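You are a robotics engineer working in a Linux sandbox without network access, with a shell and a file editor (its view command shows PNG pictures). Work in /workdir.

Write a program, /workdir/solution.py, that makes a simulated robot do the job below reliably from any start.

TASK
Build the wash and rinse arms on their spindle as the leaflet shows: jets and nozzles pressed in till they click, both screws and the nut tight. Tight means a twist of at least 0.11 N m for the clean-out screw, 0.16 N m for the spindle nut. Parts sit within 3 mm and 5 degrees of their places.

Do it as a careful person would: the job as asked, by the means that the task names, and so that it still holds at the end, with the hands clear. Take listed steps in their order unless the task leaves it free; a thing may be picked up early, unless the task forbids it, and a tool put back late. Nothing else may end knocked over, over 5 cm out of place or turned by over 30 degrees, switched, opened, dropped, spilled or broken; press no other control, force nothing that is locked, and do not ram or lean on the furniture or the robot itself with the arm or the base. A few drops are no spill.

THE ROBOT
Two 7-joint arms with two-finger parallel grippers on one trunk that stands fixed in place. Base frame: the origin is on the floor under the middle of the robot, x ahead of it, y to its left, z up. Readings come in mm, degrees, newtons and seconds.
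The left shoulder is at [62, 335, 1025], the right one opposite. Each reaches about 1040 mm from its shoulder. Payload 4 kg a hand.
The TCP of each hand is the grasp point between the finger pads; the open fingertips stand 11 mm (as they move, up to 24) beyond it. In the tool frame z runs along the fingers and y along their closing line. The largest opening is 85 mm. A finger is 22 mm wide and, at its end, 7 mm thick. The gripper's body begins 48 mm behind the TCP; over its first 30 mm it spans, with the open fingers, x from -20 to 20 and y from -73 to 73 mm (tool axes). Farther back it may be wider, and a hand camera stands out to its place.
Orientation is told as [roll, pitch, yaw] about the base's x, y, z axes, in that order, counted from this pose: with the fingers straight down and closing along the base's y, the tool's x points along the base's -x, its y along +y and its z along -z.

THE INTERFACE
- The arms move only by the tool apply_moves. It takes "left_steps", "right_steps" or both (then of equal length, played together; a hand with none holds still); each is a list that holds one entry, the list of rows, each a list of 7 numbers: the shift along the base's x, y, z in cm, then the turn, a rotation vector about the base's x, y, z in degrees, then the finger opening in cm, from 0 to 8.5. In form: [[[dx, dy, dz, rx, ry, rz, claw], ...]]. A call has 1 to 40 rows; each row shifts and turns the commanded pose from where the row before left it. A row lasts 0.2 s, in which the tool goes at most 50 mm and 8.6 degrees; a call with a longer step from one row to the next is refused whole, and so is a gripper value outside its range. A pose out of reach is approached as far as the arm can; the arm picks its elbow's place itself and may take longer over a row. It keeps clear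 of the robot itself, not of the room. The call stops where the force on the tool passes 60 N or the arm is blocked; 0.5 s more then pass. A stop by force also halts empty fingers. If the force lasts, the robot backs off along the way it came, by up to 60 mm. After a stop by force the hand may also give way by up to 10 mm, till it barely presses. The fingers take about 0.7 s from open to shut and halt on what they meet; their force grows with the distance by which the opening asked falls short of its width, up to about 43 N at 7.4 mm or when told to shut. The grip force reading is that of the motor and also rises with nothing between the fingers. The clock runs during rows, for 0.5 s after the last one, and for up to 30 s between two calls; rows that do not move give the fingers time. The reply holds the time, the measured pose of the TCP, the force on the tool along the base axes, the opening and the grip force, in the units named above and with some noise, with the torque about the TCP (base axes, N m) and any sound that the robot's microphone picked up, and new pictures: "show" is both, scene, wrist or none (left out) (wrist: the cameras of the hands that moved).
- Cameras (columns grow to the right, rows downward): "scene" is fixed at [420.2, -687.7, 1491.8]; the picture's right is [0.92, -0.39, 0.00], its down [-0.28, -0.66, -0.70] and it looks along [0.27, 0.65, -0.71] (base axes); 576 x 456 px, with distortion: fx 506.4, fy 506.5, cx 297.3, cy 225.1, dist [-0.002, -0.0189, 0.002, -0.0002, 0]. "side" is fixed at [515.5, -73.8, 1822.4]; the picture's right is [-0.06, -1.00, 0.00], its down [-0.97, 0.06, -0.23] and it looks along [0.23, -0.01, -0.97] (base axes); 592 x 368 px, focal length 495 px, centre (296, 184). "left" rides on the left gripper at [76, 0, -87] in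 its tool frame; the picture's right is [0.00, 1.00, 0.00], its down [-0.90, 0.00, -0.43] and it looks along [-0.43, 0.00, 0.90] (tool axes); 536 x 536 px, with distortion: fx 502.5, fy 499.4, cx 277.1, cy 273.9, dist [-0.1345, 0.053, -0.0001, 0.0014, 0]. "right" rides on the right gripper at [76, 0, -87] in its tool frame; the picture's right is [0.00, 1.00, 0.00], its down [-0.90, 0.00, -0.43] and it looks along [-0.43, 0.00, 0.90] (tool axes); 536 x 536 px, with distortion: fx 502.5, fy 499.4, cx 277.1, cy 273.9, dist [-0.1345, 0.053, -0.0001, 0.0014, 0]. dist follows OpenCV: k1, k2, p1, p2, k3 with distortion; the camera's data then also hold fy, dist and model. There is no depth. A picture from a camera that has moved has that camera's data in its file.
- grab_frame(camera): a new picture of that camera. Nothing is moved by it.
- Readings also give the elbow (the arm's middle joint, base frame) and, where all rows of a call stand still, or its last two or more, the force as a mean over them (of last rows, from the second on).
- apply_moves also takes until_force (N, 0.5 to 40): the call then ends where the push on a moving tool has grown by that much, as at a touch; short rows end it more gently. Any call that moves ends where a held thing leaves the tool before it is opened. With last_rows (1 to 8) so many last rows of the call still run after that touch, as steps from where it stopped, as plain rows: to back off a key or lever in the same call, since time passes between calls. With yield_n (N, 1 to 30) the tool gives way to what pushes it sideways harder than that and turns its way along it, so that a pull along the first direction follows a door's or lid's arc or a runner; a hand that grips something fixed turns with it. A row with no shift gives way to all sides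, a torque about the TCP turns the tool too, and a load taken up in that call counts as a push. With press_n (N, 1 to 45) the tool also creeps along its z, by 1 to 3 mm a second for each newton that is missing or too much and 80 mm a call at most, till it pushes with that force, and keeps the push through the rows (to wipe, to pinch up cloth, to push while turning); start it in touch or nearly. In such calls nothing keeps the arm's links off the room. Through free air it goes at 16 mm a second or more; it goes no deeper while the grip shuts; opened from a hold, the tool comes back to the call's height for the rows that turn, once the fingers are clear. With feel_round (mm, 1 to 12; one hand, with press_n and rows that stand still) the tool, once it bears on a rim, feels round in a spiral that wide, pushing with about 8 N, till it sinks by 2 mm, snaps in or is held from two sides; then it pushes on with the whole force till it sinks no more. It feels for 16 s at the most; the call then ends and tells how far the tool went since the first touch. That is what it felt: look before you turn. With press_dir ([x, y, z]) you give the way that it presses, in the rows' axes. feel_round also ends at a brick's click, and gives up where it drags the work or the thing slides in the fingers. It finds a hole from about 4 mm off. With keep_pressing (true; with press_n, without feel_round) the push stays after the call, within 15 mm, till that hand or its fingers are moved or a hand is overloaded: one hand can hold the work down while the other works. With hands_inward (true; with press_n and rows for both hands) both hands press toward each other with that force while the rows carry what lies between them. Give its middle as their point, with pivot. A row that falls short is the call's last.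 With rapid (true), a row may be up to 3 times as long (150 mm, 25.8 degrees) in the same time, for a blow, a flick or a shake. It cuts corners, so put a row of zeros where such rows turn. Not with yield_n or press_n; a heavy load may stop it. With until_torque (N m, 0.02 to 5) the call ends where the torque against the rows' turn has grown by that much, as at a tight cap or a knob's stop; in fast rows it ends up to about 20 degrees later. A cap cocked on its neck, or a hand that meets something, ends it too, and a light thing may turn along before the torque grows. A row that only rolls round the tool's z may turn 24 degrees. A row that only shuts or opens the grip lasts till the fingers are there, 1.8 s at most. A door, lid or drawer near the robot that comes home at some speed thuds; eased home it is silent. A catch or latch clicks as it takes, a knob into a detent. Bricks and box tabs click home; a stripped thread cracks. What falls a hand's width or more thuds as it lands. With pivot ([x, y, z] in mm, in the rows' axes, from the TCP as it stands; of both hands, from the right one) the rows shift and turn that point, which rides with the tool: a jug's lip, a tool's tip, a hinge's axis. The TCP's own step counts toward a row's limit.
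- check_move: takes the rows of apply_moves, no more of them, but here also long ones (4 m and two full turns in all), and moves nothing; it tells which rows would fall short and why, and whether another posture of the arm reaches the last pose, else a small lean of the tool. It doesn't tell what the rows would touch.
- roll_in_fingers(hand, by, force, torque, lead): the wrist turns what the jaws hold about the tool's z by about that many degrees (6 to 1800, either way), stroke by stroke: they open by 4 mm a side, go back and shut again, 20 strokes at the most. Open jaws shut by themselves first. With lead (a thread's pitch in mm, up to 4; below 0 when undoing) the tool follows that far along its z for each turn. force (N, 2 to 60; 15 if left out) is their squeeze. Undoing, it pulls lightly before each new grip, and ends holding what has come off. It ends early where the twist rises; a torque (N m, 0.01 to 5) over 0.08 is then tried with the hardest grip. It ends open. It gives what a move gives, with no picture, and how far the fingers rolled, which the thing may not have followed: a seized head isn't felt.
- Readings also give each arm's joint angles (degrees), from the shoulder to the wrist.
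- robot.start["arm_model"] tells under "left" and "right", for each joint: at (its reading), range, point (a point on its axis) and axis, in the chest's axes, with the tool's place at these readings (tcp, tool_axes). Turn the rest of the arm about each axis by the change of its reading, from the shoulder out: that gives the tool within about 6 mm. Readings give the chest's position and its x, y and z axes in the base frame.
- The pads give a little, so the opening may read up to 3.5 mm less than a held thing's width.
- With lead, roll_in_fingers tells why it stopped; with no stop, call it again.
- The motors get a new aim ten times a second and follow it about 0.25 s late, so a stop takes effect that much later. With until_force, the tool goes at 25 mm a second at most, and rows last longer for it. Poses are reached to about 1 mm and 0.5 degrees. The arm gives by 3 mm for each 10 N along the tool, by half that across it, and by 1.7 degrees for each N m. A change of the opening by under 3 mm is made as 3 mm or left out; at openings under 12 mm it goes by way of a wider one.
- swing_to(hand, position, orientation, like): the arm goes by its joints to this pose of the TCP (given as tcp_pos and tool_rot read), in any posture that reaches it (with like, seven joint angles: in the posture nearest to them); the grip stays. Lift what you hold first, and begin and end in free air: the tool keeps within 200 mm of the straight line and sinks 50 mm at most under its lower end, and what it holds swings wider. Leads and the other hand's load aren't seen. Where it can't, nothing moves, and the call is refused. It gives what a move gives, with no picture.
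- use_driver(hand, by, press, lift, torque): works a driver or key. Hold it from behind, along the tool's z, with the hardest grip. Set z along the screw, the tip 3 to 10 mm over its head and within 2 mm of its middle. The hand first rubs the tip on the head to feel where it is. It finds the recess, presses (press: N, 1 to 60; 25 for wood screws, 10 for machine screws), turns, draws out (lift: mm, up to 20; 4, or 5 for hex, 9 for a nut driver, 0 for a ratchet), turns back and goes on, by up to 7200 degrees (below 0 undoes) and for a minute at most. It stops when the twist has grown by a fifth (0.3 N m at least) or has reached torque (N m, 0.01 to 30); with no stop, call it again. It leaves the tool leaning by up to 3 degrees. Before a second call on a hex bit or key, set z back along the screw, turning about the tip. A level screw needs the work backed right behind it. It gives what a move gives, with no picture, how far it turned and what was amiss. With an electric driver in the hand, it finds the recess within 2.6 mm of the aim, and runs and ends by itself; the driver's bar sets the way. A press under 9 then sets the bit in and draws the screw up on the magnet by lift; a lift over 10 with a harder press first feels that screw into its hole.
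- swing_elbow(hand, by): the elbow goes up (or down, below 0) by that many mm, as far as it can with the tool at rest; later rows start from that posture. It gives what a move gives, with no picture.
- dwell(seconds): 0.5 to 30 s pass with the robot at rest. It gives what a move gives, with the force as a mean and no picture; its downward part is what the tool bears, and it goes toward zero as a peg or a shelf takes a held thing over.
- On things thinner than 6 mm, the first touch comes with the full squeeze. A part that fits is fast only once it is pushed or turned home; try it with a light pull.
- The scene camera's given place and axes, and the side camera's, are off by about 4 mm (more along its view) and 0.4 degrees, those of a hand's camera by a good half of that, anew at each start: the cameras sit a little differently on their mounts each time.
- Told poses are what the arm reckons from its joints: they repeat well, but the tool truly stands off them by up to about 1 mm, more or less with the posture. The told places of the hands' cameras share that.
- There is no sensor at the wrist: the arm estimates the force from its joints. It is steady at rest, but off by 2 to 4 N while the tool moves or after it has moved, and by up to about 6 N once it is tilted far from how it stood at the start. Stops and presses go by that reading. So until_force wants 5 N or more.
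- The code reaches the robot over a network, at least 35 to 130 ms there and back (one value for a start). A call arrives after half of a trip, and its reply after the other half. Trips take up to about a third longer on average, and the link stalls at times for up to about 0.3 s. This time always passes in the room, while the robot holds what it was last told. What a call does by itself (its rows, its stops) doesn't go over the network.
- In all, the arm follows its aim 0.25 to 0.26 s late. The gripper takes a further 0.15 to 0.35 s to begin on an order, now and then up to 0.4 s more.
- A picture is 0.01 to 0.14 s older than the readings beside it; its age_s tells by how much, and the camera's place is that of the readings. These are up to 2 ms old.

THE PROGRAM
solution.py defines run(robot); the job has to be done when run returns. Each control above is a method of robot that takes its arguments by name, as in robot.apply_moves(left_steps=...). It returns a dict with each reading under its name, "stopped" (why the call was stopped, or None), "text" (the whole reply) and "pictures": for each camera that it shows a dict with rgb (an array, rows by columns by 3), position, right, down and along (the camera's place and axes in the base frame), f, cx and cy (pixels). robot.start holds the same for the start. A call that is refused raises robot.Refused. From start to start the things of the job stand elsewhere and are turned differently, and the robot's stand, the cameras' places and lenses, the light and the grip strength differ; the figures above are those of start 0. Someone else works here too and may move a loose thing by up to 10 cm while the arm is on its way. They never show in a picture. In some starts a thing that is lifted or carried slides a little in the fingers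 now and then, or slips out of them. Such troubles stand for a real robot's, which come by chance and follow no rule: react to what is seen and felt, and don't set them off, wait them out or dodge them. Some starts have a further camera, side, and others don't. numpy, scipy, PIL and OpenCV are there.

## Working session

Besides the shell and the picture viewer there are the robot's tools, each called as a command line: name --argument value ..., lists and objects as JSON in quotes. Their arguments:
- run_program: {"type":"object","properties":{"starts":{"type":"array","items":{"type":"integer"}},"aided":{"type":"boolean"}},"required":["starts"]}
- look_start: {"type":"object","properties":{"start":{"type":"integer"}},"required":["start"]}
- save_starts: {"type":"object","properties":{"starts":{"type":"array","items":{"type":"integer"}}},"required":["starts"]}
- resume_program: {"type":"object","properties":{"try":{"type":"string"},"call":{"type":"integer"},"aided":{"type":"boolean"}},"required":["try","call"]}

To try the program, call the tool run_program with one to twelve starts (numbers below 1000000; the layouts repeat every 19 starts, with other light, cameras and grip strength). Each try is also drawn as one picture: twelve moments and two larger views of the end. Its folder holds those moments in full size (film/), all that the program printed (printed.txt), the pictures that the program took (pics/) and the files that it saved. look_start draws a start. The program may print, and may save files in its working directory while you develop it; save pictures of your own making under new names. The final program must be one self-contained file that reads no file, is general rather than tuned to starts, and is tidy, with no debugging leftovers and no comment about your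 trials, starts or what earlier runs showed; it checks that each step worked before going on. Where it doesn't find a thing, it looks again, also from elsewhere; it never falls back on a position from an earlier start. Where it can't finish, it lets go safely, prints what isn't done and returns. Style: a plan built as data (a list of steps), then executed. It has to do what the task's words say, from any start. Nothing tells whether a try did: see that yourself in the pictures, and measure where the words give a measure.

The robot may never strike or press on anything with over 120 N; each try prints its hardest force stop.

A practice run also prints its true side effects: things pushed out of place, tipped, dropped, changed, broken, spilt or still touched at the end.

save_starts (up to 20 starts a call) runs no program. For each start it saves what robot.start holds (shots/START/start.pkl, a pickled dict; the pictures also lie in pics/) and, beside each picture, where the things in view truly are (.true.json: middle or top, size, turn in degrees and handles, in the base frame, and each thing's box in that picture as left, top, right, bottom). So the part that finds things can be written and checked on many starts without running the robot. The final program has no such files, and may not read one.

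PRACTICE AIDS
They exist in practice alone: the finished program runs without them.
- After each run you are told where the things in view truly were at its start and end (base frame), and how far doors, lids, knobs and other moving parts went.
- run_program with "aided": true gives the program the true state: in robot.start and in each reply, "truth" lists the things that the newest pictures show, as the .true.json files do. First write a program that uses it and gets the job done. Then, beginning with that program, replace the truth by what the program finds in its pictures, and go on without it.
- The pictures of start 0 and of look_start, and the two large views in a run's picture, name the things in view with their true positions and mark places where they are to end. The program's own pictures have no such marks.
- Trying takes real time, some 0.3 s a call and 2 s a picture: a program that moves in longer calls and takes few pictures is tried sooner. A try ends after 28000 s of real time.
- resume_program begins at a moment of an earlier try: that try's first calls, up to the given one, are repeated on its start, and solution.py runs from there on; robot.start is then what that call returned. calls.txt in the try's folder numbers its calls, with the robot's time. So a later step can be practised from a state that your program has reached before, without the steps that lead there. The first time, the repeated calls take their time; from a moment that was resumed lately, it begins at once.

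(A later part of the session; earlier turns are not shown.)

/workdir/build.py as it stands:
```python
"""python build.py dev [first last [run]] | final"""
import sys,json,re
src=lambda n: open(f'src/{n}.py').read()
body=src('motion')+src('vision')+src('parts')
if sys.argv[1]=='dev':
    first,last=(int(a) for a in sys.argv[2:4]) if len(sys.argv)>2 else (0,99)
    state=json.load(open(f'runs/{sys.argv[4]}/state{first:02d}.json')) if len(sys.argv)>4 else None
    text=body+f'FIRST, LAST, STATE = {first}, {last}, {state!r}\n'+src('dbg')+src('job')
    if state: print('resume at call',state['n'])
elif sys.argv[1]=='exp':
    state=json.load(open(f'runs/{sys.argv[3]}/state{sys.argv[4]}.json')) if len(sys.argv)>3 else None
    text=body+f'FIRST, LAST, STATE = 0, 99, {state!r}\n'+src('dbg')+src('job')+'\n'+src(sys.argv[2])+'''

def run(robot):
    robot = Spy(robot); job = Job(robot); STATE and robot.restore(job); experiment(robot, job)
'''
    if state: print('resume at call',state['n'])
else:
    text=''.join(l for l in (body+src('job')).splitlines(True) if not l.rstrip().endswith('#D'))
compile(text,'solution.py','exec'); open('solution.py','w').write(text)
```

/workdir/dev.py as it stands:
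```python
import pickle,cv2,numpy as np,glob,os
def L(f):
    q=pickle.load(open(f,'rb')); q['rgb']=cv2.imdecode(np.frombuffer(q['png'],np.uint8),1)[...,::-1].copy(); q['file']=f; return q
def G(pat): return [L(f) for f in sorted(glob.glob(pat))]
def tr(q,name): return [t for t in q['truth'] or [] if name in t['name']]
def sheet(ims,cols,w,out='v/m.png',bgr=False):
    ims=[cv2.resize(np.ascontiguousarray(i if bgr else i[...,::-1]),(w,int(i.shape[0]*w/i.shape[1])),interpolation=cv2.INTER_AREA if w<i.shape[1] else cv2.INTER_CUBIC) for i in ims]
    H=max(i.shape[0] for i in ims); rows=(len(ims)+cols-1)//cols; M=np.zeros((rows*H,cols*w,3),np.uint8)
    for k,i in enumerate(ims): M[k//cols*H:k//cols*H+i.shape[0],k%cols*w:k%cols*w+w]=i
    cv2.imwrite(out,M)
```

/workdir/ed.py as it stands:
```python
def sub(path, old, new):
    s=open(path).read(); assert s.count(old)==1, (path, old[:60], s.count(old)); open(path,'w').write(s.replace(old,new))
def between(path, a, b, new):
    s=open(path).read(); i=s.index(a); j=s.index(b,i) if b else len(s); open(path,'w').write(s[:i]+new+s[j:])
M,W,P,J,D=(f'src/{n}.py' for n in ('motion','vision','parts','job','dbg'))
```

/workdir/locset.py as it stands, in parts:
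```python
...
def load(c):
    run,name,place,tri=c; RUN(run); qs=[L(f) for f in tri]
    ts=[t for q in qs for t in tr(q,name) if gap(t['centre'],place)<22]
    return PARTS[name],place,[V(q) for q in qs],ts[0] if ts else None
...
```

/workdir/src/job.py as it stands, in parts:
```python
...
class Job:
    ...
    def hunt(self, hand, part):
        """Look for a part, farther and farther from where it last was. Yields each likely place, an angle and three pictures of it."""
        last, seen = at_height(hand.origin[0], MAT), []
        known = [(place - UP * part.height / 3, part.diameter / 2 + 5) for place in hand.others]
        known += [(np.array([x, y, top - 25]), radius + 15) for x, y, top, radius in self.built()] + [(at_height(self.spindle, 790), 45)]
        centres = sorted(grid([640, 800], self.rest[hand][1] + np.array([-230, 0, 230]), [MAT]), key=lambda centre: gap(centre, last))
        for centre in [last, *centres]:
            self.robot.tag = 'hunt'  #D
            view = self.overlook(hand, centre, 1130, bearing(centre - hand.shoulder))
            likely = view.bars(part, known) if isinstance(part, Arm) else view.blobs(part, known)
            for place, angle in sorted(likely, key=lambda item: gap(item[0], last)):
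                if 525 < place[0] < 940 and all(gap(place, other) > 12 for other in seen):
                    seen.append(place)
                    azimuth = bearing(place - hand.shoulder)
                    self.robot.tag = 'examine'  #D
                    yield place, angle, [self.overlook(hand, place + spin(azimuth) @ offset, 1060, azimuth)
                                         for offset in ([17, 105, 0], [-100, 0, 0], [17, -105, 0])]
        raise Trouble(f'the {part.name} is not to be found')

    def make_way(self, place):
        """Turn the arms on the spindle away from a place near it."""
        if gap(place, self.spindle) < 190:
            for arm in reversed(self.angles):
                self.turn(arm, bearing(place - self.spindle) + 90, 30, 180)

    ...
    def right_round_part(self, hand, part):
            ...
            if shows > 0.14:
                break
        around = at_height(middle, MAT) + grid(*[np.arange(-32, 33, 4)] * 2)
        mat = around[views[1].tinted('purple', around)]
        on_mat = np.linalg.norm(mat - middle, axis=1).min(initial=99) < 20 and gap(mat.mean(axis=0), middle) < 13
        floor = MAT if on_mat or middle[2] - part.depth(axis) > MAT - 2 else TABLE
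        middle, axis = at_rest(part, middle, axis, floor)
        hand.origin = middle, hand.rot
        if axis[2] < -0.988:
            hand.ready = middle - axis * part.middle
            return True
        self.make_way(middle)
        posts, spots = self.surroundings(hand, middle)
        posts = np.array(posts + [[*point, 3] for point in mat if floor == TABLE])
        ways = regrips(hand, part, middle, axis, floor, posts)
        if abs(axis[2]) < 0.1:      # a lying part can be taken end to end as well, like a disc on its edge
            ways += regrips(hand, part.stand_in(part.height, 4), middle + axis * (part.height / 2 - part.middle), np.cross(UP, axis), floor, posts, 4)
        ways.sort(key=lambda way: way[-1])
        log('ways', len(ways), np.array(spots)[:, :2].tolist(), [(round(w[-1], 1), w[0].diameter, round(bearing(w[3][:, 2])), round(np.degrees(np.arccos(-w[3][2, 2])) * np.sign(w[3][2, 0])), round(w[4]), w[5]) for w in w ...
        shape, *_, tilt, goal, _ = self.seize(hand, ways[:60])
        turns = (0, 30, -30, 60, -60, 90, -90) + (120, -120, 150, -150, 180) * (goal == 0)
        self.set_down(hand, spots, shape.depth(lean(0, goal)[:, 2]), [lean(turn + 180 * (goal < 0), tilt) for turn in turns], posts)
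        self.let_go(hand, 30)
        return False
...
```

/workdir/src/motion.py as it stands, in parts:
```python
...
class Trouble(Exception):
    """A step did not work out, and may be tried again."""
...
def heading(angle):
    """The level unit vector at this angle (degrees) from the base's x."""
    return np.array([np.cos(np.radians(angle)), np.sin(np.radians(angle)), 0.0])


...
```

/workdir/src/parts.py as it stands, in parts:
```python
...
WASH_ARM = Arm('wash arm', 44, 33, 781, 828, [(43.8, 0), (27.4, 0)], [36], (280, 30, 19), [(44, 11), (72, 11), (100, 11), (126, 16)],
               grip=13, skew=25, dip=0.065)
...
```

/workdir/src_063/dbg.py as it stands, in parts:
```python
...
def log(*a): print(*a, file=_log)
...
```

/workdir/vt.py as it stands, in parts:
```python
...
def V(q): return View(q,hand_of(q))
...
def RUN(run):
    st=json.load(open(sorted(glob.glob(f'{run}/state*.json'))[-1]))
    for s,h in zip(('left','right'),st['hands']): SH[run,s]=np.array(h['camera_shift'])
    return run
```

resume_program --try "063_start223" --call 164 --aided true

```text
start 223: the program ran to its end; ended at 1328 s after 630 calls; force stops 0; side effects: none; picture: runs/064_start223/film.png
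truly, at the start (base frame, mm): spindle stand middle [734.0, -98.0, 820.0], turned -74.0 degrees; thrust washer middle [695.0, 390.0, 752.0], turned -105.0 degrees; bearing bush middle [680.0, 334.0, 765.0], turned -105.0 degrees; wash arm middle [814.0, 242.0, 764.0], turned -105.0 degrees; arm spacer middle [666.0, 282.0, 759.0], turned -105.0 degrees; rinse arm middle [743.0, 261.0, 760.0], turned -105.0 degrees; top washer middle [652.0, 230.0, 752.0], turned -105.0 degrees; clean-out screw middle [786.0, -428.0, 765.0], turned -93.0 degrees; clean-out screw middle [721.0, -424.0, 765.0], turned -93.0 degrees; wash jet middle [795.0, -273.0, 759.0], turned -93.0 degrees; wash jet middle [792.0, -323.0, 759.0], turned -93.0 degrees; wash jet middle [789.0, -373.0, 759.0], turned -93.0 degrees; wash jet middle [730.0, -269.0, 759.0], turned -93.0 degrees; wash jet middle [727.0, -319.0, 759.0], turned -93.0 degrees; wash jet middle [724.0, -369.0, 759.0], turned -93.0 degrees; rinse nozzle middle [665.0, -266.0, 758.0], turned -93.0 degrees
truly, at the end (base frame, mm): spindle stand middle [734.0, -98.0, 820.0], turned -74.0 degrees; thrust washer middle [735.0, -98.0, 790.0], turned -138.0 degrees; bearing bush middle [735.0, -98.0, 812.0], turned -135.0 degrees; wash arm middle [735.0, -99.0, 811.0], turned 172.0 degrees; arm spacer middle [734.0, -98.0, 840.0], turned -137.0 degrees; rinse arm middle [734.0, -98.0, 863.0], turned 22.0 degrees; top washer middle [734.0, -99.0, 879.0], turned -138.0 degrees; clean-out screw middle [786.0, -428.0, 765.0], turned -93.0 degrees; clean-out screw middle [721.0, -424.0, 765.0], turned -93.0 degrees; wash jet middle [795.0, -273.0, 759.0], turned -93.0 degrees; wash jet middle [792.0, -323.0, 759.0], turned -93.0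 degrees; wash jet middle [789.0, -373.0, 759.0], turned -93.0 degrees; wash jet middle [730.0, -269.0, 759.0], turned -93.0 degrees; wash jet middle [727.0, -319.0, 759.0], turned -93.0 degrees; wash jet middle [724.0, -369.0, 759.0], turned -93.0 degrees; rinse nozzle middle [665.0, -266.0, 758.0], turned -93.0 degrees
stopped at 15 set the spindle nut on the spindle nut is not to be found
```

```bash
cd /workdir && cat > rec.sh <<'EOF'
for r in "$@"; do echo "##### $r"; grep -E "^(DROPPED|TROUBLE|locate|set down|hold|STOPPED|REFUSED|    TRUE (wash arm|rinse arm|spindle nut))" runs/$r/log.txt | cut -c1-130 | awk '/^locate/ && $NF<0.12 {f++; prev="x"; next} !/TRUE/ || prev ~ /locate|set down/ {print} {prev=$0} END {print f, "false finds"}' | head -${N:-45}; done
EOF
bash rec.sh 064_start223
```

```text
##### 064_start223
locate rinse arm [725. 209. 765.] [723.2 208.7 763. ] [179.  -5.  74.] 0.37
    TRUE rinse arm [724.0, 208.0, 765.0] -106.0 174 [741.0, 789.0]
hold [-7.2  0.  15.5]
REFUSED it found no way there; nothing moved
REFUSED it found no way there; nothing moved
set down [680.  75. 740.] [[0.03, 0.48, 0.87], [0.99, -0.13, 0.03], [0.13, 0.87, -0.48]] 3.625616913848301
    TRUE rinse arm [679.0, 74.0, 764.0] -104.0 120 [744.0, 784.0]
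locate rinse arm [673.  75. 765.] [672.   76.5 757.1] [88.  2. 76.] 0.31
    TRUE rinse arm [673.0, 75.0, 759.0] -105.0 89 [741.0, 777.0]
hold [-7.2  0.  16.2]
REFUSED it found no way there; nothing moved
set down [570. 145. 740.] [[0.29, -0.43, 0.85], [-0.95, -0.25, 0.19], [0.13, -0.87, -0.48]] -0.18924931828632907
    TRUE rinse arm [569.0, 142.0, 759.0] -60.0 31 [739.0, 778.0]
locate rinse arm [557. 139. 765.] [559.4 138.8 751.3] [-14.  -1. 121.] 0.26
    TRUE rinse arm [559.0, 137.0, 752.0] -60.0 0 [740.0, 764.0]
hold [-0.6 -0.  11.5]
DROPPED spindle nut travel 4
TROUBLE the spindle nut is not to be found
TROUBLE the spindle nut is not to be found
TROUBLE the spindle nut is not to be found
TROUBLE the spindle nut is not to be found
TROUBLE the spindle nut is not to be found
TROUBLE the spindle nut is not to be found
STOPPED the spindle nut is not to be found
38 false finds
```

View /workdir/runs/064_start223/film.png

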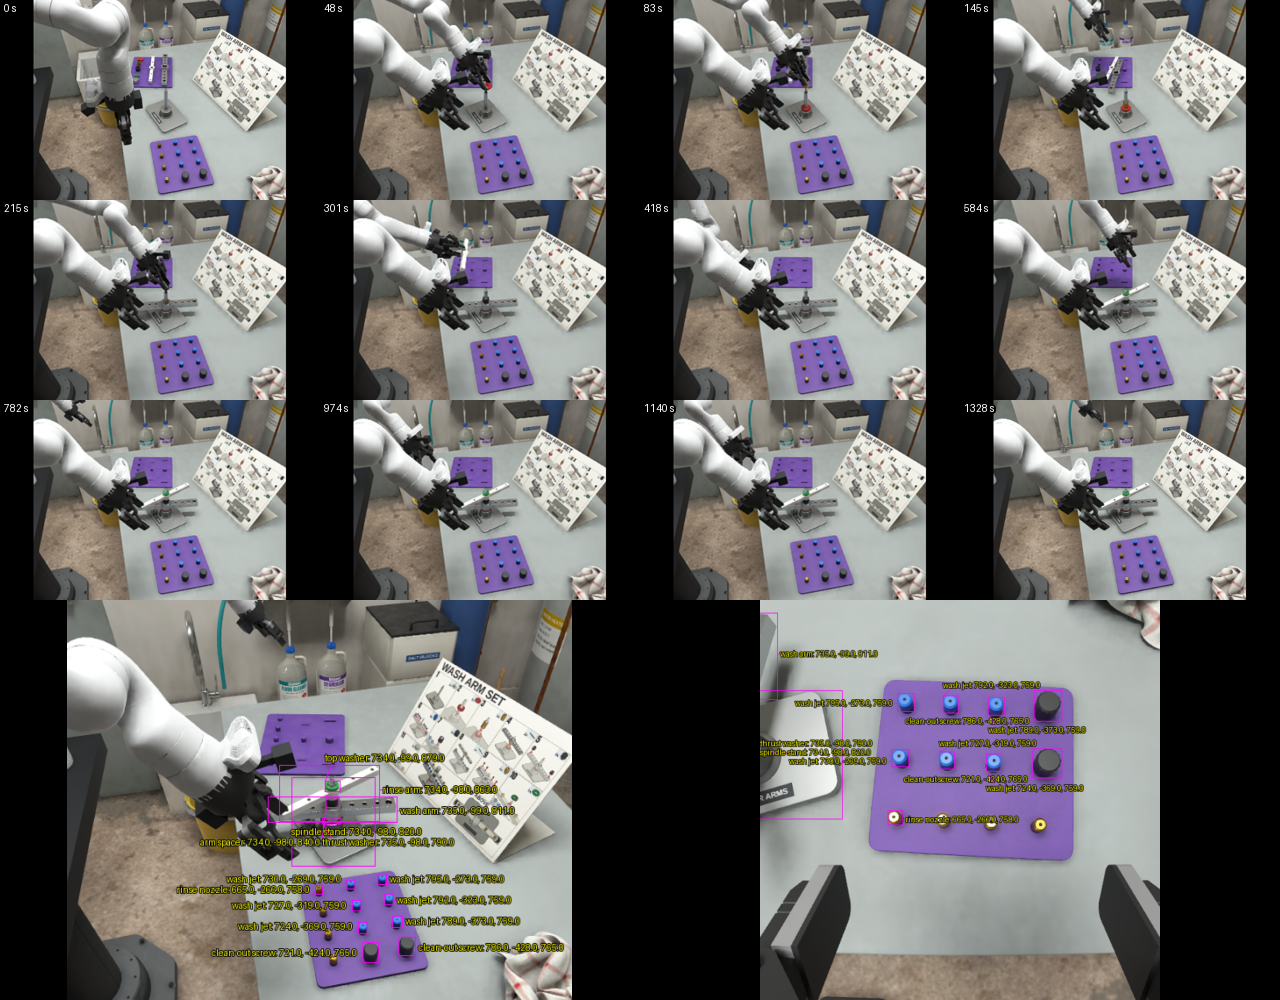

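```bash
cd /workdir && cat > t1.py <<'EOF'
from vt import *
import sys,re
run=RUN('runs/'+sys.argv[1]); num=lambda f:int(os.path.basename(f)[1:].split('_')[0])
n=0
for l in open(f'{run}/log.txt'):
    m=re.match(r' (\d+) [lr] ',l)
    if m: n=int(m[1])
    if l.startswith('DROPPED spindle'): break
fs=[f for f in sorted(glob.glob(f'{run}/p*_hunt.pkl'),key=num) if num(f)>n][:7]
sheet([V(L(f)).rgb.astype(np.uint8) for f in fs],4,400); print(fs)
EOF
python t1.py 064_start223; grep -A200 "DROPPED spindle" runs/064_start223/log.txt | grep -E "^locate" | head -8;  grep -B3 -A1 "DROPPED spindle" runs/064_start223/log.txt | cut -c1-220
```

```text
['runs/064_start223/p320_l_hunt.pkl', 'runs/064_start223/p341_l_hunt.pkl', 'runs/064_start223/p344_l_hunt.pkl', 'runs/064_start223/p356_l_hunt.pkl', 'runs/064_start223/p359_l_hunt.pkl', 'runs/064_start223/p371_l_hunt.pkl', 'runs/064_start223/p401_l_hunt.pkl']
locate spindle nut [663. -19. 763.] [653.  -35.7 763.9] [0.93 0.21 0.3 ] 0.01
locate spindle nut [741.   6. 763.] [742.8  -5.3 760.3] [ 0.25 -0.91  0.32] 0.01
locate spindle nut [656. -44. 763.] [658.8 -54.4 758.7] [0.92 0.24 0.32] 0.01
locate spindle nut [784. -68. 763.] [770.2 -68.6 766.3] [-0.48 -0.67 -0.56] 0.04
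locate spindle nut [623. 340. 763.] [628.  355.8 774. ] [-0.95  0.26 -0.2 ] 0.02
locate spindle nut [548. 649. 763.] [543.4 638.7 772.8] [ 0.55 -0.77 -0.32] 0.06
locate spindle nut [611. 658. 763.] [602.3 646.2 770.7] [-0.81 -0.58 -0.06] 0.05
locate spindle nut [662. -18. 763.] [653.8 -34.  761.2] [0.94 0.19 0.29] 0.01
slid [ 0.   0.  -0.4] 0.01
held spindle nut shift [ 0.38 -0.16  0.  ] 0.47 [635.7 175.3 813.3]
 316 l 7  [659.1, 98.3, 989.8] [-0.3, 35.0, 170.7] F[0.8, 2.4, 0.2] Tz-0.46 w39.7 t511.1/311 heard: thud 
DROPPED spindle nut travel 4
 317 l swin {'position': [590.0, 245.0, 1050.0], 'orientation': [0.0, 35.0, 180.0]} [589.8, 245.2, 1050.2] [-0.1, 34.9, -179.9] F[0.3, 0.2, 0.5] Tz-0.13 w39.7 t512.9/313  
```

View /workdir/v/m.png

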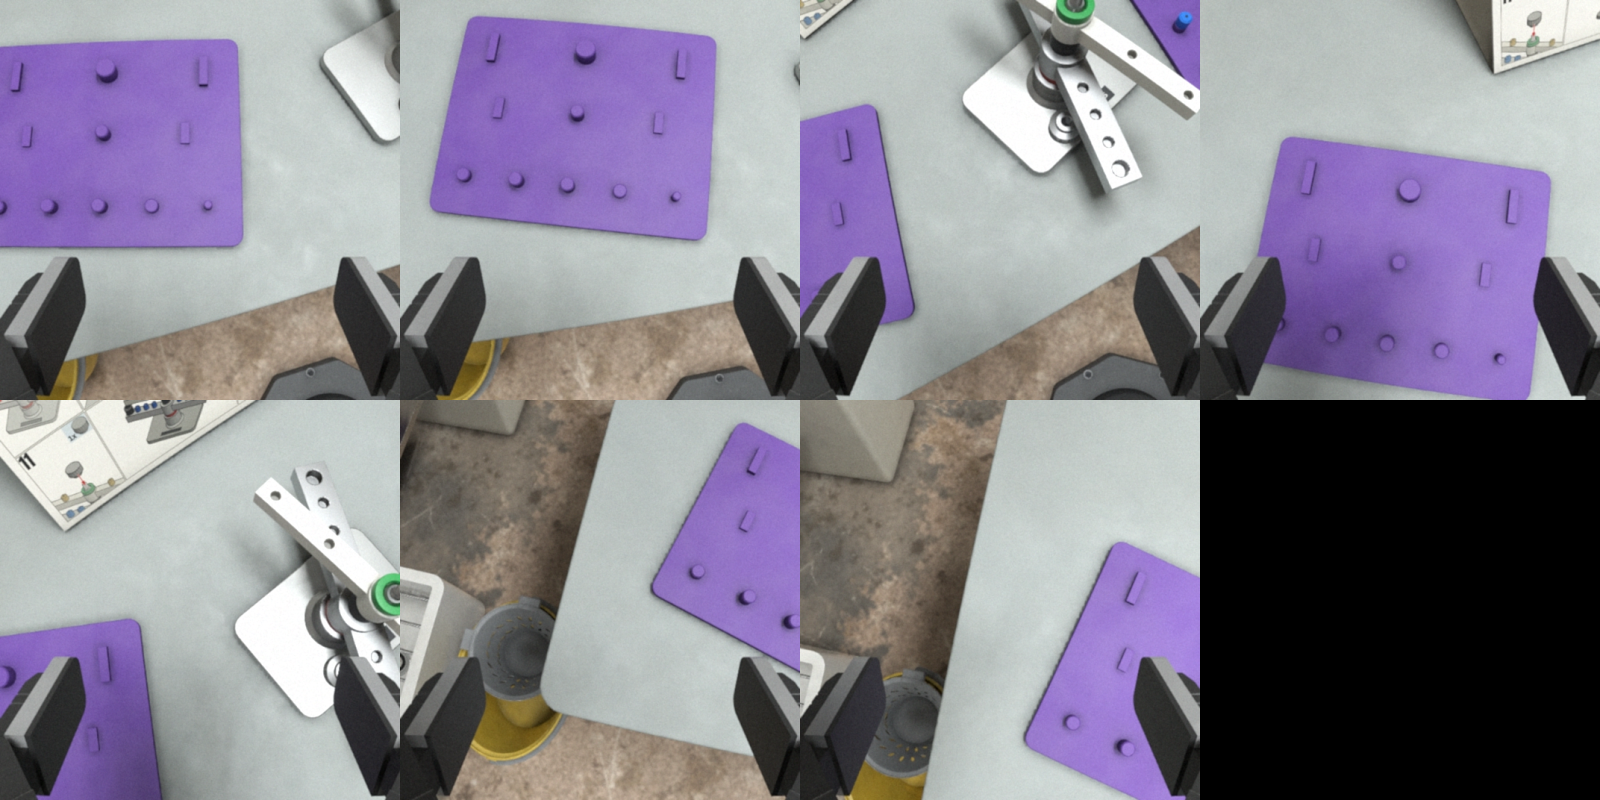

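```bash
cd /workdir && python - <<'EOF'
from ed import *
sub(J,'''        raise Trouble(f'the {part.name} is not to be found')
''','''        if self.angles:     # it may lie under the lowest arm
            self.make_way(self.spindle + heading(self.angles[WASH_ARM]))
        raise Trouble(f'the {part.name} is not to be found')
''')
sub(J,'''        if axis[2] < -0.988:
            hand.ready = middle - axis * part.middle
            return True
        self.make_way(middle)
''','''        self.make_way(middle)
        if axis[2] < -0.988:
            hand.ready = middle - axis * part.middle
            return True
''')
EOF
python build.py exp e15 064_start223 15
```

```text
resume at call 316
```

resume_program --try "064_start223" --call 316 --aided true

```text
start 223: the program ran to its end; ended at 785 s after 124 calls; force stops 0; side effects: none; picture: runs/065_start223/film.png
truly, at the start (base frame, mm): spindle stand middle [734.0, -98.0, 820.0], turned -74.0 degrees; thrust washer middle [695.0, 390.0, 752.0], turned -105.0 degrees; bearing bush middle [680.0, 334.0, 765.0], turned -105.0 degrees; wash arm middle [814.0, 242.0, 764.0], turned -105.0 degrees; arm spacer middle [666.0, 282.0, 759.0], turned -105.0 degrees; rinse arm middle [743.0, 261.0, 760.0], turned -105.0 degrees; top washer middle [652.0, 230.0, 752.0], turned -105.0 degrees; clean-out screw middle [786.0, -428.0, 765.0], turned -93.0 degrees; clean-out screw middle [721.0, -424.0, 765.0], turned -93.0 degrees; wash jet middle [795.0, -273.0, 759.0], turned -93.0 degrees; wash jet middle [792.0, -323.0, 759.0], turned -93.0 degrees; wash jet middle [789.0, -373.0, 759.0], turned -93.0 degrees; wash jet middle [730.0, -269.0, 759.0], turned -93.0 degrees; wash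 jet middle [727.0, -319.0, 759.0], turned -93.0 degrees; wash jet middle [724.0, -369.0, 759.0], turned -93.0 degrees; rinse nozzle middle [665.0, -266.0, 758.0], turned -93.0 degrees
truly, at the end (base frame, mm): spindle stand middle [734.0, -98.0, 820.0], turned -74.0 degrees; thrust washer middle [735.0, -98.0, 790.0], turned -138.0 degrees; wash arm middle [735.0, -98.0, 811.0], turned 172.0 degrees; arm spacer middle [734.0, -98.0, 840.0], turned -138.0 degrees; rinse arm middle [572.0, 145.0, 752.0], turned -26.0 degrees; top washer middle [652.0, 231.0, 752.0], turned -105.0 degrees; clean-out screw middle [786.0, -428.0, 765.0], turned -93.0 degrees; clean-out screw middle [721.0, -424.0, 765.0], turned -93.0 degrees; wash jet middle [795.0, -273.0, 759.0], turned -93.0 degrees; wash jet middle [792.0, -323.0, 759.0], turned -93.0 degrees; wash jet middle [789.0, -373.0, 759.0], turned -93.0 degrees; wash jet middle [730.0, -269.0, 759.0], turned -93.0 degrees; wash jet middle [727.0, -319.0, 759.0], turned -93.0 degrees; wash jet middle [724.0, -369.0, 759.0], turned -93.0 degrees; rinse nozzle middle [665.0, -266.0, 758.0], turned -93.0 degrees; rinse nozzle middle [662.0, -316.0, 758.0], turned -93.0 degrees
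done
```

```bash
cd /workdir && python build.py exp e15
```

```text
(no output)
```

run_program --starts '[224,225,226,227,228,229]' --aided true

```text
start 224: the program ran to its end; ended at 628 s after 375 calls; force stops 0; side effects: none; picture: runs/066_start224/film.png
truly, at the start (base frame, mm): spindle stand middle [765.0, -54.0, 820.0], turned -99.0 degrees; thrust washer middle [621.0, 369.0, 752.0], turned -88.0 degrees; bearing bush middle [623.0, 311.0, 765.0], turned -88.0 degrees; wash arm middle [779.0, 262.0, 764.0], turned -88.0 degrees; arm spacer middle [625.0, 257.0, 759.0], turned -88.0 degrees; rinse arm middle [705.0, 260.0, 760.0], turned -88.0 degrees; top washer middle [627.0, 203.0, 752.0], turned -88.0 degrees; clean-out screw middle [790.0, -420.0, 765.0], turned -90.0 degrees; clean-out screw middle [725.0, -420.0, 765.0], turned -90.0 degrees; wash jet middle [790.0, -265.0, 759.0], turned -90.0 degrees; wash jet middle [790.0, -315.0, 759.0], turned -90.0 degrees; wash jet middle [790.0, -365.0, 759.0], turned -90.0 degrees; wash jet middle [725.0, -265.0, 759.0], turned -90.0 degrees; wash jet middle [725.0, -315.0, 759.0], turned -90.0 degrees; wash jet middle [725.0, -365.0, 759.0], turned -90.0 degrees; rinse nozzle middle [660.0, -265.0, 758.0], turned -90.0 degrees
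truly, at the end (base frame, mm): spindle stand middle [765.0, -54.0, 820.0], turned -99.0 degrees; thrust washer middle [765.0, -54.0, 790.0], turned -117.0 degrees; bearing bush middle [765.0, -54.0, 812.0], turned -116.0 degrees; wash arm middle [765.0, -55.0, 811.0], turned -54.0 degrees; arm spacer middle [764.0, -54.0, 840.0], turned -111.0 degrees; rinse arm middle [765.0, -54.0, 863.0], turned 24.0 degrees; top washer middle [765.0, -54.0, 879.0], turned -117.0 degrees; clean-out screw middle [790.0, -420.0, 765.0], turned -90.0 degrees; clean-out screw middle [725.0, -420.0, 765.0], turned -90.0 degrees; wash jet middle [790.0, -265.0, 759.0], turned -90.0 degrees; wash jet middle [790.0, -315.0, 759.0], turned -90.0 degrees; wash jet middle [790.0, -365.0, 759.0], turned -90.0 degrees; wash jet middle [725.0, -265.0, 759.0], turned -90.0 degrees; wash jet middle [725.0, -315.0, 759.0], turned -90.0 degrees; wash jet middle [725.0, -365.0, 759.0], turned -90.0 degrees; rinse nozzle middle [660.0, -265.0, 758.0], turned -90.0 degrees
done

start 225: the program ran to its end; ended at 728 s after 419 calls; force stops 0; side effects: none; picture: runs/066_start225/film.png
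truly, at the start (base frame, mm): spindle stand middle [733.0, -50.0, 820.0], turned -109.0 degrees; thrust washer middle [627.0, 379.0, 752.0], turned -86.0 degrees; bearing bush middle [631.0, 321.0, 765.0], turned -86.0 degrees; wash arm middle [788.0, 277.0, 764.0], turned -86.0 degrees; arm spacer middle [634.0, 267.0, 759.0], turned -86.0 degrees; rinse arm middle [714.0, 272.0, 760.0], turned -86.0 degrees; top washer middle [638.0, 213.0, 752.0], turned -86.0 degrees; clean-out screw middle [790.0, -420.0, 765.0], turned -90.0 degrees; clean-out screw middle [725.0, -420.0, 765.0], turned -90.0 degrees; wash jet middle [790.0, -265.0, 759.0], turned -90.0 degrees; wash jet middle [790.0, -315.0, 759.0], turned -90.0 degrees; wash jet middle [790.0, -365.0, 759.0], turned -90.0 degrees; wash jet middle [725.0, -265.0, 759.0], turned -90.0 degrees; wash jet middle [725.0, -315.0, 759.0], turned -90.0 degrees; wash jet middle [725.0, -365.0, 759.0], turned -90.0 degrees; rinse nozzle middle [660.0, -265.0, 758.0], turned -90.0 degrees
truly, at the end (base frame, mm): spindle stand middle [733.0, -50.0, 820.0], turned -109.0 degrees; thrust washer middle [734.0, -50.0, 790.0], turned -116.0 degrees; bearing bush middle [734.0, -50.0, 812.0], turned -115.0 degrees; wash arm middle [734.0, -50.0, 811.0], turned -55.0 degrees; arm spacer middle [734.0, -50.0, 840.0], turned -115.0 degrees; rinse arm middle [734.0, -50.0, 863.0], turned -154.0 degrees; top washer middle [734.0, -50.0, 879.0], turned -116.0 degrees; clean-out screw middle [790.0, -420.0, 765.0], turned -90.0 degrees; clean-out screw middle [725.0, -420.0, 765.0], turned -90.0 degrees; wash jet middle [790.0, -265.0, 759.0], turned -90.0 degrees; wash jet middle [790.0, -315.0, 759.0], turned -90.0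 degrees; wash jet middle [790.0, -365.0, 759.0], turned -90.0 degrees; wash jet middle [725.0, -265.0, 759.0], turned -90.0 degrees; wash jet middle [725.0, -315.0, 759.0], turned -90.0 degrees; wash jet middle [725.0, -365.0, 759.0], turned -90.0 degrees; rinse nozzle middle [660.0, -265.0, 758.0], turned -90.0 degrees
done

start 226: the program ran to its end; ended at 604 s after 376 calls; force stops 0; side effects: none; picture: runs/066_start226/film.png
truly, at the start (base frame, mm): spindle stand middle [749.0, -112.0, 820.0], turned -81.0 degrees; thrust washer middle [686.0, 386.0, 752.0], turned -108.0 degrees; bearing bush middle [668.0, 331.0, 765.0], turned -108.0 degrees; wash arm middle [798.0, 232.0, 764.0], turned -108.0 degrees; arm spacer middle [652.0, 280.0, 759.0], turned -108.0 degrees; rinse arm middle [728.0, 255.0, 760.0], turned -108.0 degrees; top washer middle [635.0, 229.0, 752.0], turned -108.0 degrees; clean-out screw middle [790.0, -420.0, 765.0], turned -90.0 degrees; clean-out screw middle [725.0, -420.0, 765.0], turned -90.0 degrees; wash jet middle [790.0, -265.0, 759.0], turned -90.0 degrees; wash jet middle [790.0, -315.0, 759.0], turned -90.0 degrees; wash jet middle [790.0, -365.0, 759.0], turned -90.0 degrees; wash jet middle [725.0, -265.0, 759.0], turned -90.0 degrees; wash jet middle [725.0, -315.0, 759.0], turned -90.0 degrees; wash jet middle [725.0, -365.0, 759.0], turned -90.0 degrees; rinse nozzle middle [660.0, -265.0, 758.0], turned -90.0 degrees
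truly, at the end (base frame, mm): spindle stand middle [749.0, -112.0, 820.0], turned -81.0 degrees; thrust washer middle [749.0, -112.0, 790.0], turned -140.0 degrees; bearing bush middle [749.0, -112.0, 812.0], turned -141.0 degrees; wash arm middle [749.0, -113.0, 811.0], turned 172.0 degrees; arm spacer middle [749.0, -112.0, 840.0], turned -140.0 degrees; rinse arm middle [749.0, -112.0, 863.0], turned -159.0 degrees; top washer middle [749.0, -112.0, 879.0], turned -141.0 degrees; clean-out screw middle [790.0, -420.0, 765.0], turned -90.0 degrees; clean-out screw middle [725.0, -420.0, 765.0], turned -90.0 degrees; wash jet middle [790.0, -265.0, 759.0], turned -90.0 degrees; wash jet middle [790.0, -315.0, 759.0], turned -90.0 degrees; wash jet middle [790.0, -365.0, 759.0], turned -90.0 degrees; wash jet middle [725.0, -265.0, 759.0], turned -90.0 degrees; wash jet middle [725.0, -315.0, 759.0], turned -90.0 degrees; wash jet middle [725.0, -365.0, 759.0], turned -90.0 degrees; rinse nozzle middle [660.0, -265.0, 758.0], turned -90.0 degrees
done

start 227: the program ran to its end; ended at 836 s after 465 calls; force stops 0; side effects: none; picture: runs/066_start227/film.png
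truly, at the start (base frame, mm): spindle stand middle [714.0, -90.0, 820.0], turned -82.0 degrees; thrust washer middle [747.0, 393.0, 752.0], turned -117.0 degrees; bearing bush middle [721.0, 342.0, 765.0], turned -117.0 degrees; wash arm middle [835.0, 224.0, 764.0], turned -117.0 degrees; arm spacer middle [697.0, 293.0, 759.0], turned -117.0 degrees; rinse arm middle [769.0, 257.0, 760.0], turned -117.0 degrees; top washer middle [673.0, 245.0, 752.0], turned -117.0 degrees; clean-out screw middle [790.0, -420.0, 765.0], turned -90.0 degrees; clean-out screw middle [725.0, -420.0, 765.0], turned -90.0 degrees; wash jet middle [790.0, -265.0, 759.0], turned -90.0 degrees; wash jet middle [790.0, -315.0, 759.0], turned -90.0 degrees; wash jet middle [790.0, -365.0, 759.0], turned -90.0 degrees; wash jet middle [725.0, -265.0, 759.0], turned -90.0 degrees; wash jet middle [725.0, -315.0, 759.0], turned -90.0 degrees; wash jet middle [725.0, -365.0, 759.0], turned -90.0 degrees; rinse nozzle middle [660.0, -265.0, 758.0], turned -90.0 degrees
truly, at the end (base frame, mm): spindle stand middle [714.0, -90.0, 820.0], turned -82.0 degrees; thrust washer middle [714.0, -90.0, 790.0], turned -150.0 degrees; bearing bush middle [714.0, -90.0, 812.0], turned -150.0 degrees; wash arm middle [714.0, -90.0, 811.0], turned 171.0 degrees; arm spacer middle [713.0, -90.0, 840.0], turned -149.0 degrees; rinse arm middle [714.0, -90.0, 863.0], turned -156.0 degrees; top washer middle [714.0, -90.0, 879.0], turned -149.0 degrees; clean-out screw middle [790.0, -420.0, 765.0], turned -90.0 degrees; clean-out screw middle [725.0, -420.0, 765.0], turned -90.0 degrees; wash jet middle [790.0, -265.0, 759.0], turned -90.0 degrees; wash jet middle [790.0, -315.0, 759.0], turned -90.0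 degrees; wash jet middle [790.0, -365.0, 759.0], turned -90.0 degrees; wash jet middle [725.0, -265.0, 759.0], turned -90.0 degrees; wash jet middle [725.0, -315.0, 759.0], turned -90.0 degrees; wash jet middle [725.0, -365.0, 759.0], turned -90.0 degrees; rinse nozzle middle [660.0, -265.0, 758.0], turned -90.0 degrees
done

start 228: the program ran to its end; ended at 594 s after 355 calls; force stops 0; side effects: none; picture: runs/066_start228/film.png
truly, at the start (base frame, mm): spindle stand middle [719.0, -73.0, 820.0], turned -85.0 degrees; thrust washer middle [633.0, 357.0, 752.0], turned -90.0 degrees; bearing bush middle [634.0, 299.0, 765.0], turned -90.0 degrees; wash arm middle [788.0, 246.0, 764.0], turned -90.0 degrees; arm spacer middle [634.0, 245.0, 759.0], turned -90.0 degrees; rinse arm middle [714.0, 245.0, 760.0], turned -90.0 degrees; top washer middle [634.0, 191.0, 752.0], turned -90.0 degrees; clean-out screw middle [790.0, -420.0, 765.0], turned -90.0 degrees; clean-out screw middle [725.0, -420.0, 765.0], turned -90.0 degrees; wash jet middle [790.0, -265.0, 759.0], turned -90.0 degrees; wash jet middle [790.0, -315.0, 759.0], turned -90.0 degrees; wash jet middle [790.0, -365.0, 759.0], turned -90.0 degrees; wash jet middle [725.0, -265.0, 759.0], turned -90.0 degrees; wash jet middle [725.0, -315.0, 759.0], turned -90.0 degrees; wash jet middle [725.0, -365.0, 759.0], turned -90.0 degrees; rinse nozzle middle [660.0, -265.0, 758.0], turned -90.0 degrees
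truly, at the end (base frame, mm): spindle stand middle [719.0, -73.0, 820.0], turned -85.0 degrees; thrust washer middle [719.0, -73.0, 790.0], turned -121.0 degrees; bearing bush middle [719.0, -73.0, 812.0], turned -121.0 degrees; wash arm middle [719.0, -73.0, 811.0], turned -56.0 degrees; arm spacer middle [719.0, -73.0, 840.0], turned -132.0 degrees; rinse arm middle [719.0, -73.0, 863.0], turned 24.0 degrees; top washer middle [719.0, -73.0, 879.0], turned -122.0 degrees; clean-out screw middle [790.0, -420.0, 765.0], turned -90.0 degrees; clean-out screw middle [725.0, -420.0, 765.0], turned -90.0 degrees; wash jet middle [790.0, -265.0, 759.0], turned -90.0 degrees; wash jet middle [790.0, -315.0, 759.0], turned -90.0 degrees; wash jet middle [790.0, -365.0, 759.0], turned -90.0 degrees; wash jet middle [725.0, -265.0, 759.0], turned -90.0 degrees; wash jet middle [725.0, -315.0, 759.0], turned -90.0 degrees; wash jet middle [725.0, -365.0, 759.0], turned -90.0 degrees; rinse nozzle middle [660.0, -265.0, 758.0], turned -90.0 degrees
done

start 229: the program ran to its end; ended at 653 s after 386 calls; force stops 0; side effects: none; picture: runs/066_start229/film.png
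truly, at the start (base frame, mm): spindle stand middle [752.0, -85.0, 820.0], turned -55.0 degrees; thrust washer middle [613.0, 324.0, 752.0], turned -81.0 degrees; bearing bush middle [622.0, 267.0, 765.0], turned -81.0 degrees; wash arm middle [783.0, 238.0, 764.0], turned -81.0 degrees; arm spacer middle [631.0, 213.0, 759.0], turned -81.0 degrees; rinse arm middle [710.0, 226.0, 760.0], turned -81.0 degrees; top washer middle [639.0, 160.0, 752.0], turned -81.0 degrees; clean-out screw middle [790.0, -420.0, 765.0], turned -90.0 degrees; clean-out screw middle [725.0, -420.0, 765.0], turned -90.0 degrees; wash jet middle [790.0, -265.0, 759.0], turned -90.0 degrees; wash jet middle [790.0, -315.0, 759.0], turned -90.0 degrees; wash jet middle [790.0, -365.0, 759.0], turned -90.0 degrees; wash jet middle [725.0, -265.0, 759.0], turned -90.0 degrees; wash jet middle [725.0, -315.0, 759.0], turned -90.0 degrees; wash jet middle [725.0, -365.0, 759.0], turned -90.0 degrees; rinse nozzle middle [660.0, -265.0, 758.0], turned -90.0 degrees
truly, at the end (base frame, mm): spindle stand middle [752.0, -85.0, 820.0], turned -55.0 degrees; thrust washer middle [753.0, -86.0, 790.0], turned -112.0 degrees; bearing bush middle [753.0, -85.0, 812.0], turned -112.0 degrees; wash arm middle [753.0, -85.0, 811.0], turned -57.0 degrees; arm spacer middle [753.0, -86.0, 840.0], turned -111.0 degrees; rinse arm middle [752.0, -86.0, 863.0], turned 22.0 degrees; top washer middle [753.0, -86.0, 879.0], turned -112.0 degrees; clean-out screw middle [790.0, -420.0, 765.0], turned -90.0 degrees; clean-out screw middle [725.0, -420.0, 765.0], turned -90.0 degrees; wash jet middle [790.0, -265.0, 759.0], turned -90.0 degrees; wash jet middle [790.0, -315.0, 759.0], turned -90.0 degrees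; wash jet middle [790.0, -365.0, 759.0], turned -90.0 degrees; wash jet middle [725.0, -265.0, 759.0], turned -90.0 degrees; wash jet middle [725.0, -315.0, 759.0], turned -90.0 degrees; wash jet middle [725.0, -365.0, 759.0], turned -90.0 degrees; rinse nozzle middle [660.0, -265.0, 758.0], turned -90.0 degrees
done
```

```bash
cd /workdir; for n in 224 225 226 227 228 229; do bash rec.sh 066_start$n | grep -v -E "^hold|REFUSED" | cut -c1-100; grep -E "^(nut entered|nut felt)" runs/066_start$n/log.txt; grep ^stroke runs/066_start$n/log.txt | tail -2; done
```

```text
##### 066_start224
DROPPED wash arm travel 5
locate wash arm [778. 137. 770.] [774.7 137.8 769.8] [ -1.  -3. 100.] 0.43
    TRUE wash arm [775.0, 138.0, 770.0] -81.0 3 [746.0, 794.0]
DROPPED rinse arm travel 3
locate rinse arm [706. 260. 765.] [704.8 259.1 759.8] [-1.  0. 92.] 0.55
    TRUE rinse arm [704.0, 260.0, 760.0] -89.0 0 [748.0, 772.0]
DROPPED spindle nut travel 1
locate spindle nut [631. 143. 763.] [629.1 143.8 762.4] [ 0.02  0.   -1.  ] 0.37
1 false finds
nut entered 9.3
stroke 52.7 [764.3 -53.8 905.3] 1
stroke 9.9 [764.3 -53.8 905.3] 2
##### 066_start225
DROPPED wash arm roll 4
locate wash arm [765. 314. 770.] [762.5 317.  767.9] [88. -3. 89.] 0.26
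    TRUE wash arm [762.0, 317.0, 770.0] -91.0 90 [741.0, 799.0]
set down [750.  85. 740.] [[0.29, -0.43, 0.85], [-0.95, -0.25, 0.19], [0.13, -0.87, -0.48]] 1.556971
    TRUE wash arm [750.0, 84.0, 767.0] -61.0 31 [739.0, 796.0]
locate wash arm [747.  82. 770.] [745.3  81.6 759.8] [  1.   1. 120.] 0.32
    TRUE wash arm [745.0, 82.0, 761.0] -60.0 2 [742.0, 781.0]
DROPPED rinse arm roll 3
locate rinse arm [762. 322. 765.] [759.4 321.7 763. ] [269.   2.  96.] 0.39
    TRUE rinse arm [759.0, 322.0, 764.0] -84.0 90 [741.0, 787.0]
set down [570. 195. 740.] [[-0.22, 0.5, 0.84], [0.97, -0.0, 0.26], [0.13, 0.87, -0.48]] -0.660100688
    TRUE rinse arm [570.0, 195.0, 758.0] 90.0 29 [739.0, 778.0]
locate rinse arm [564. 198. 765.] [563.6 194.6 750.4] [ 0.  0. 91.] 0.43
    TRUE rinse arm [563.0, 195.0, 752.0] 91.0 0 [740.0, 764.0]
DROPPED spindle nut travel 3
locate spindle nut [643. 155. 763.] [643.  155.  761.7] [ 0.06  0.05 -1.  ] 0.41
 false finds
nut entered 9.0
stroke 23.2 [733.8 -50.1 904.9] 1
stroke 3.4 [733.8 -50.1 904.9] 2
##### 066_start226
DROPPED wash arm travel 1
locate wash arm [801. 228. 770.] [800.  231.6 763.7] [ 1.  1. 72.] 0.29
    TRUE wash arm [800.0, 231.0, 764.0] -108.0 0 [748.0, 781.0]
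DROPPED rinse arm travel 1
locate rinse arm [731. 254. 765.] [729.  254.5 759.5] [-2.  0. 72.] 0.39
    TRUE rinse arm [729.0, 254.0, 760.0] -108.0 0 [748.0, 772.0]
DROPPED spindle nut travel 3
locate spindle nut [619. 173. 763.] [618.8 173.8 761.9] [ 0.02  0.03 -1.  ] 0.31
 false finds
nut entered 9.0
stroke 45.9 [ 748.9 -112.3  905. ] 1
stroke 28.0 [ 748.9 -112.3  904.9] 2
##### 066_start227
DROPPED wash arm travel 4
locate wash arm [806. 148. 770.] [804.3 151.1 763.4] [-0.  0. 41.] 0.29
    TRUE wash arm [805.0, 151.0, 764.0] -139.0 0 [748.0, 781.0]
DROPPED rinse arm roll 1
locate rinse arm [742. 216. 765.] [738.4 214.4 765.9] [90. -5. 58.] 0.44
    TRUE rinse arm [739.0, 214.0, 766.0] -122.0 91 [738.0, 795.0]
set down [570. 145. 740.] [[0.14, 0.43, 0.89], [0.97, -0.25, -0.03], [0.21, 0.87, -0.45]] 0.40395261
    TRUE rinse arm [570.0, 144.0, 759.0] -119.0 29 [739.0, 779.0]
locate rinse arm [563. 146. 765.] [564.1 148.6 751.4] [-1. -1. 66.] 0.49
    TRUE rinse arm [564.0, 148.0, 752.0] -115.0 0 [740.0, 764.0]
DROPPED spindle nut travel 5
locate spindle nut [814. 264. 763.] [816.4 263.6 754.7] [0. 0. 1.] 0.32
set down [580. 245. 740.] [[-0.0, -1.0, -0.0], [-0.57, 0.0, -0.82], [0.82, -0.0, -0.57]] 1.034965821
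locate spindle nut [574. 252. 763.] [578.8 247.3 755.3] [ 0.01  0.99 -0.15] 0.23
set down [570. 145. 740.] [[0.5, 0.0, 0.87], [0.0, -1.0, 0.0], [0.87, 0.0, -0.5]] 2.2435188375197868
locate spindle nut [565. 149. 763.] [570.6 145.5 753.8] [-0.    0.04 -1.  ] 0.32
1 false finds
nut entered 9.2
stroke 68.6 [713.8 -90.7 905. ] 1
stroke 5.0 [713.8 -90.7 904.9] 2
##### 066_start228
DROPPED wash arm travel 4
locate wash arm [714. 256. 770.] [714.9 236.9 752.5] [86. -1. 92.] 0.12
    TRUE wash arm [767.0, 172.0, 768.0] -75.0 5 [739.0, 797.0]
locate wash arm [769. 172. 770.] [767.2 171.6 767.9] [  1.  -5. 105.] 0.37
    TRUE wash arm [767.0, 172.0, 768.0] -75.0 5 [739.0, 797.0]
DROPPED rinse arm travel 4
locate rinse arm [716. 246. 765.] [714.9 245.2 760.3] [-1.  0. 91.] 0.54
    TRUE rinse arm [714.0, 246.0, 760.0] -89.0 0 [748.0, 772.0]
DROPPED spindle nut travel 1
locate spindle nut [637. 132. 763.] [635.4 132.6 762.4] [ 0.02 -0.04 -1.  ] 0.39
 false finds
nut entered 9.0
stroke 26.8 [719.4 -72.9 904.9] 1
stroke 7.5 [719.4 -72.9 904.9] 2
##### 066_start229
DROPPED wash arm travel 4
locate wash arm [707. 216. 770.] [712.1 234.4 752.8] [83. -1. 76.] 0.12
    TRUE wash arm [730.0, 136.0, 767.0] -104.0 7 [745.0, 788.0]
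locate wash arm [734. 137. 770.] [730.  137.5 765.8] [ 6.  0. 76.] 0.33
    TRUE wash arm [730.0, 136.0, 767.0] -104.0 7 [745.0, 788.0]
DROPPED rinse arm travel 5
locate rinse arm [721. 170. 765.] [719.4 170.2 759. ] [ 0.  0. 60.] 0.53
    TRUE rinse arm [719.0, 169.0, 760.0] -120.0 0 [748.0, 772.0]
TROUBLE the rinse arm has slipped out of the fingers
locate rinse arm [715. 178. 765.] [713.9 176.1 759.2] [-1.  0. 64.] 0.51
    TRUE rinse arm [713.0, 175.0, 760.0] -117.0 0 [748.0, 772.0]
DROPPED spindle nut travel 3
locate spindle nut [651. 104. 763.] [649.3 103.9 761.5] [ 0.06  0.02 -1.  ] 0.43
 false finds
nut entered 9.4
stroke 42.3 [753.  -85.2 905.4] 1
stroke 18.6 [753.  -85.2 905.3] 2
```

```bash
cd /workdir && cp -r src src_066 && grep -h TROUBLE runs/0[2-5]*/log.txt | sort | uniq -c | sort -rn | head -40; python build.py final && wc solution.py && awk 'length>140' solution.py | wc -l; python -m pyflakes solution.py 2>&1 | head
```

```text
     23 TROUBLE the rinse nozzle is not to be found
     18 TROUBLE the rinse nozzle does not click
     12 TROUBLE the wash arm does not go down the spindle
     11 TROUBLE the clean-out screw is not to be found
      8 TROUBLE the wash jet does not enter its hole
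      8 TROUBLE the arms do not line up
      7 TROUBLE the wash jet lies where the fingers cannot take it
      6 TROUBLE the wash jet does not go between the fingers
      6 TROUBLE the hand finds no way to set the wash jet down
      5 TROUBLE the wash jet has slipped out of the fingers
      5 TROUBLE the wash arm has slipped out of the fingers
      5 TROUBLE the stand is not where it was
      5 TROUBLE the right hand did not get through (out of reach)
      5 TROUBLE the bearing bush has slipped out of the fingers
      4 TROUBLE the rinse nozzle has slipped out of the fingers
      3 TROUBLE the wash jet is not to be found
      3 TROUBLE the wash jet is not in the fingers
      3 TROUBLE the clean-out screw is not where it was seen
      3 TROUBLE no wash jet is to be seen
      2 TROUBLE the wash jet does not sit in the fingers
      2 TROUBLE the wash arm is not to be seen on the spindle
      2 TROUBLE the rinse arm has slipped out of the fingers
      2 TROUBLE the right hand did not get through (stopped in row 2 (right hand): the held thing left the tool; the commanded pose is now the measured one)
      2 TROUBLE the left hand did not get through (stopped in row 6 (left hand): the held thing left the tool; the commanded pose is now the measured one)
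      1 TROUBLE the wash jet has tipped in the fingers
      1 TROUBLE the wash arm is not in the fingers
      1 TROUBLE the thrust washer has slipped out of the fingers
      1 TROUBLE the stand is not to be seen
      1 TROUBLE the spindle nut has slipped out of the fingers
      1 TROUBLE the rinse nozzle does not sit in the fingers
      1 TROUBLE the rinse arm is not in the fingers
      1 TROUBLE the right hand did not get through (stopped in row 6 (right hand): the held thing left the tool; the commanded pose is now the measured one)
      1 TROUBLE the right hand did not get through (stopped in row 5 (right hand): the held thing left the tool; the commanded pose is now the measured one)
      1 TROUBLE the right hand did not get through (stopped in row 4 (right hand): the held thing left the tool; the commanded pose is now the measured one)
      1 TROUBLE the right hand did not get through (stopped in row 1 (right hand): the held thing left the tool; the commanded pose is now the measured one)
      1 TROUBLE the left hand did not get through (stopped in row 7 (left hand): the held thing left the tool; the commanded pose is now the measured one)
      1 TROUBLE the hand finds no way to set the rinse nozzle down
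      1 TROUBLE the clean-out screw has slipped out of the fingers
      1 TROUBLE the clean-out screw does not sit in the fingers
      1 TROUBLE the bearing bush is not in the fingers
 1491  9988 79266 solution.py
6
python3.13: No module named pyflakes
```

```bash
cd /workdir && grep -l "stand is not where" runs/0[2-6]*/log.txt; ls runs/052_start400; python - <<'EOF'
import glob,re,json,numpy as np,os
n=0
for run in sorted(glob.glob('runs/0[2-6]*')):
    st=sorted(glob.glob(run+'/state*.json'))
    sp=[json.load(open(s))['spindle'] for s in st]; sp=[s for s in sp if s]
    if len(sp)>3:
        n+=1; d=np.linalg.norm(np.array(sp)[:,:2]-sp[0][:2],axis=1)
        if d.max()>4: print(run,d.round().astype(int).tolist())
print(n)
EOF
```

```text
runs/030_start300/log.txt
calls.txt
film
film.png
pics
printed.txt
solution.py
runs/030_start304 [0, 4, 4, 4, 4, 4, 4, 4, 4, 4, 4, 4, 4, 4, 4, 4, 4, 4, 4, 4, 4, 4, 4, 4, 4, 4, 4, 4, 4, 4, 4, 4, 4]
75
```

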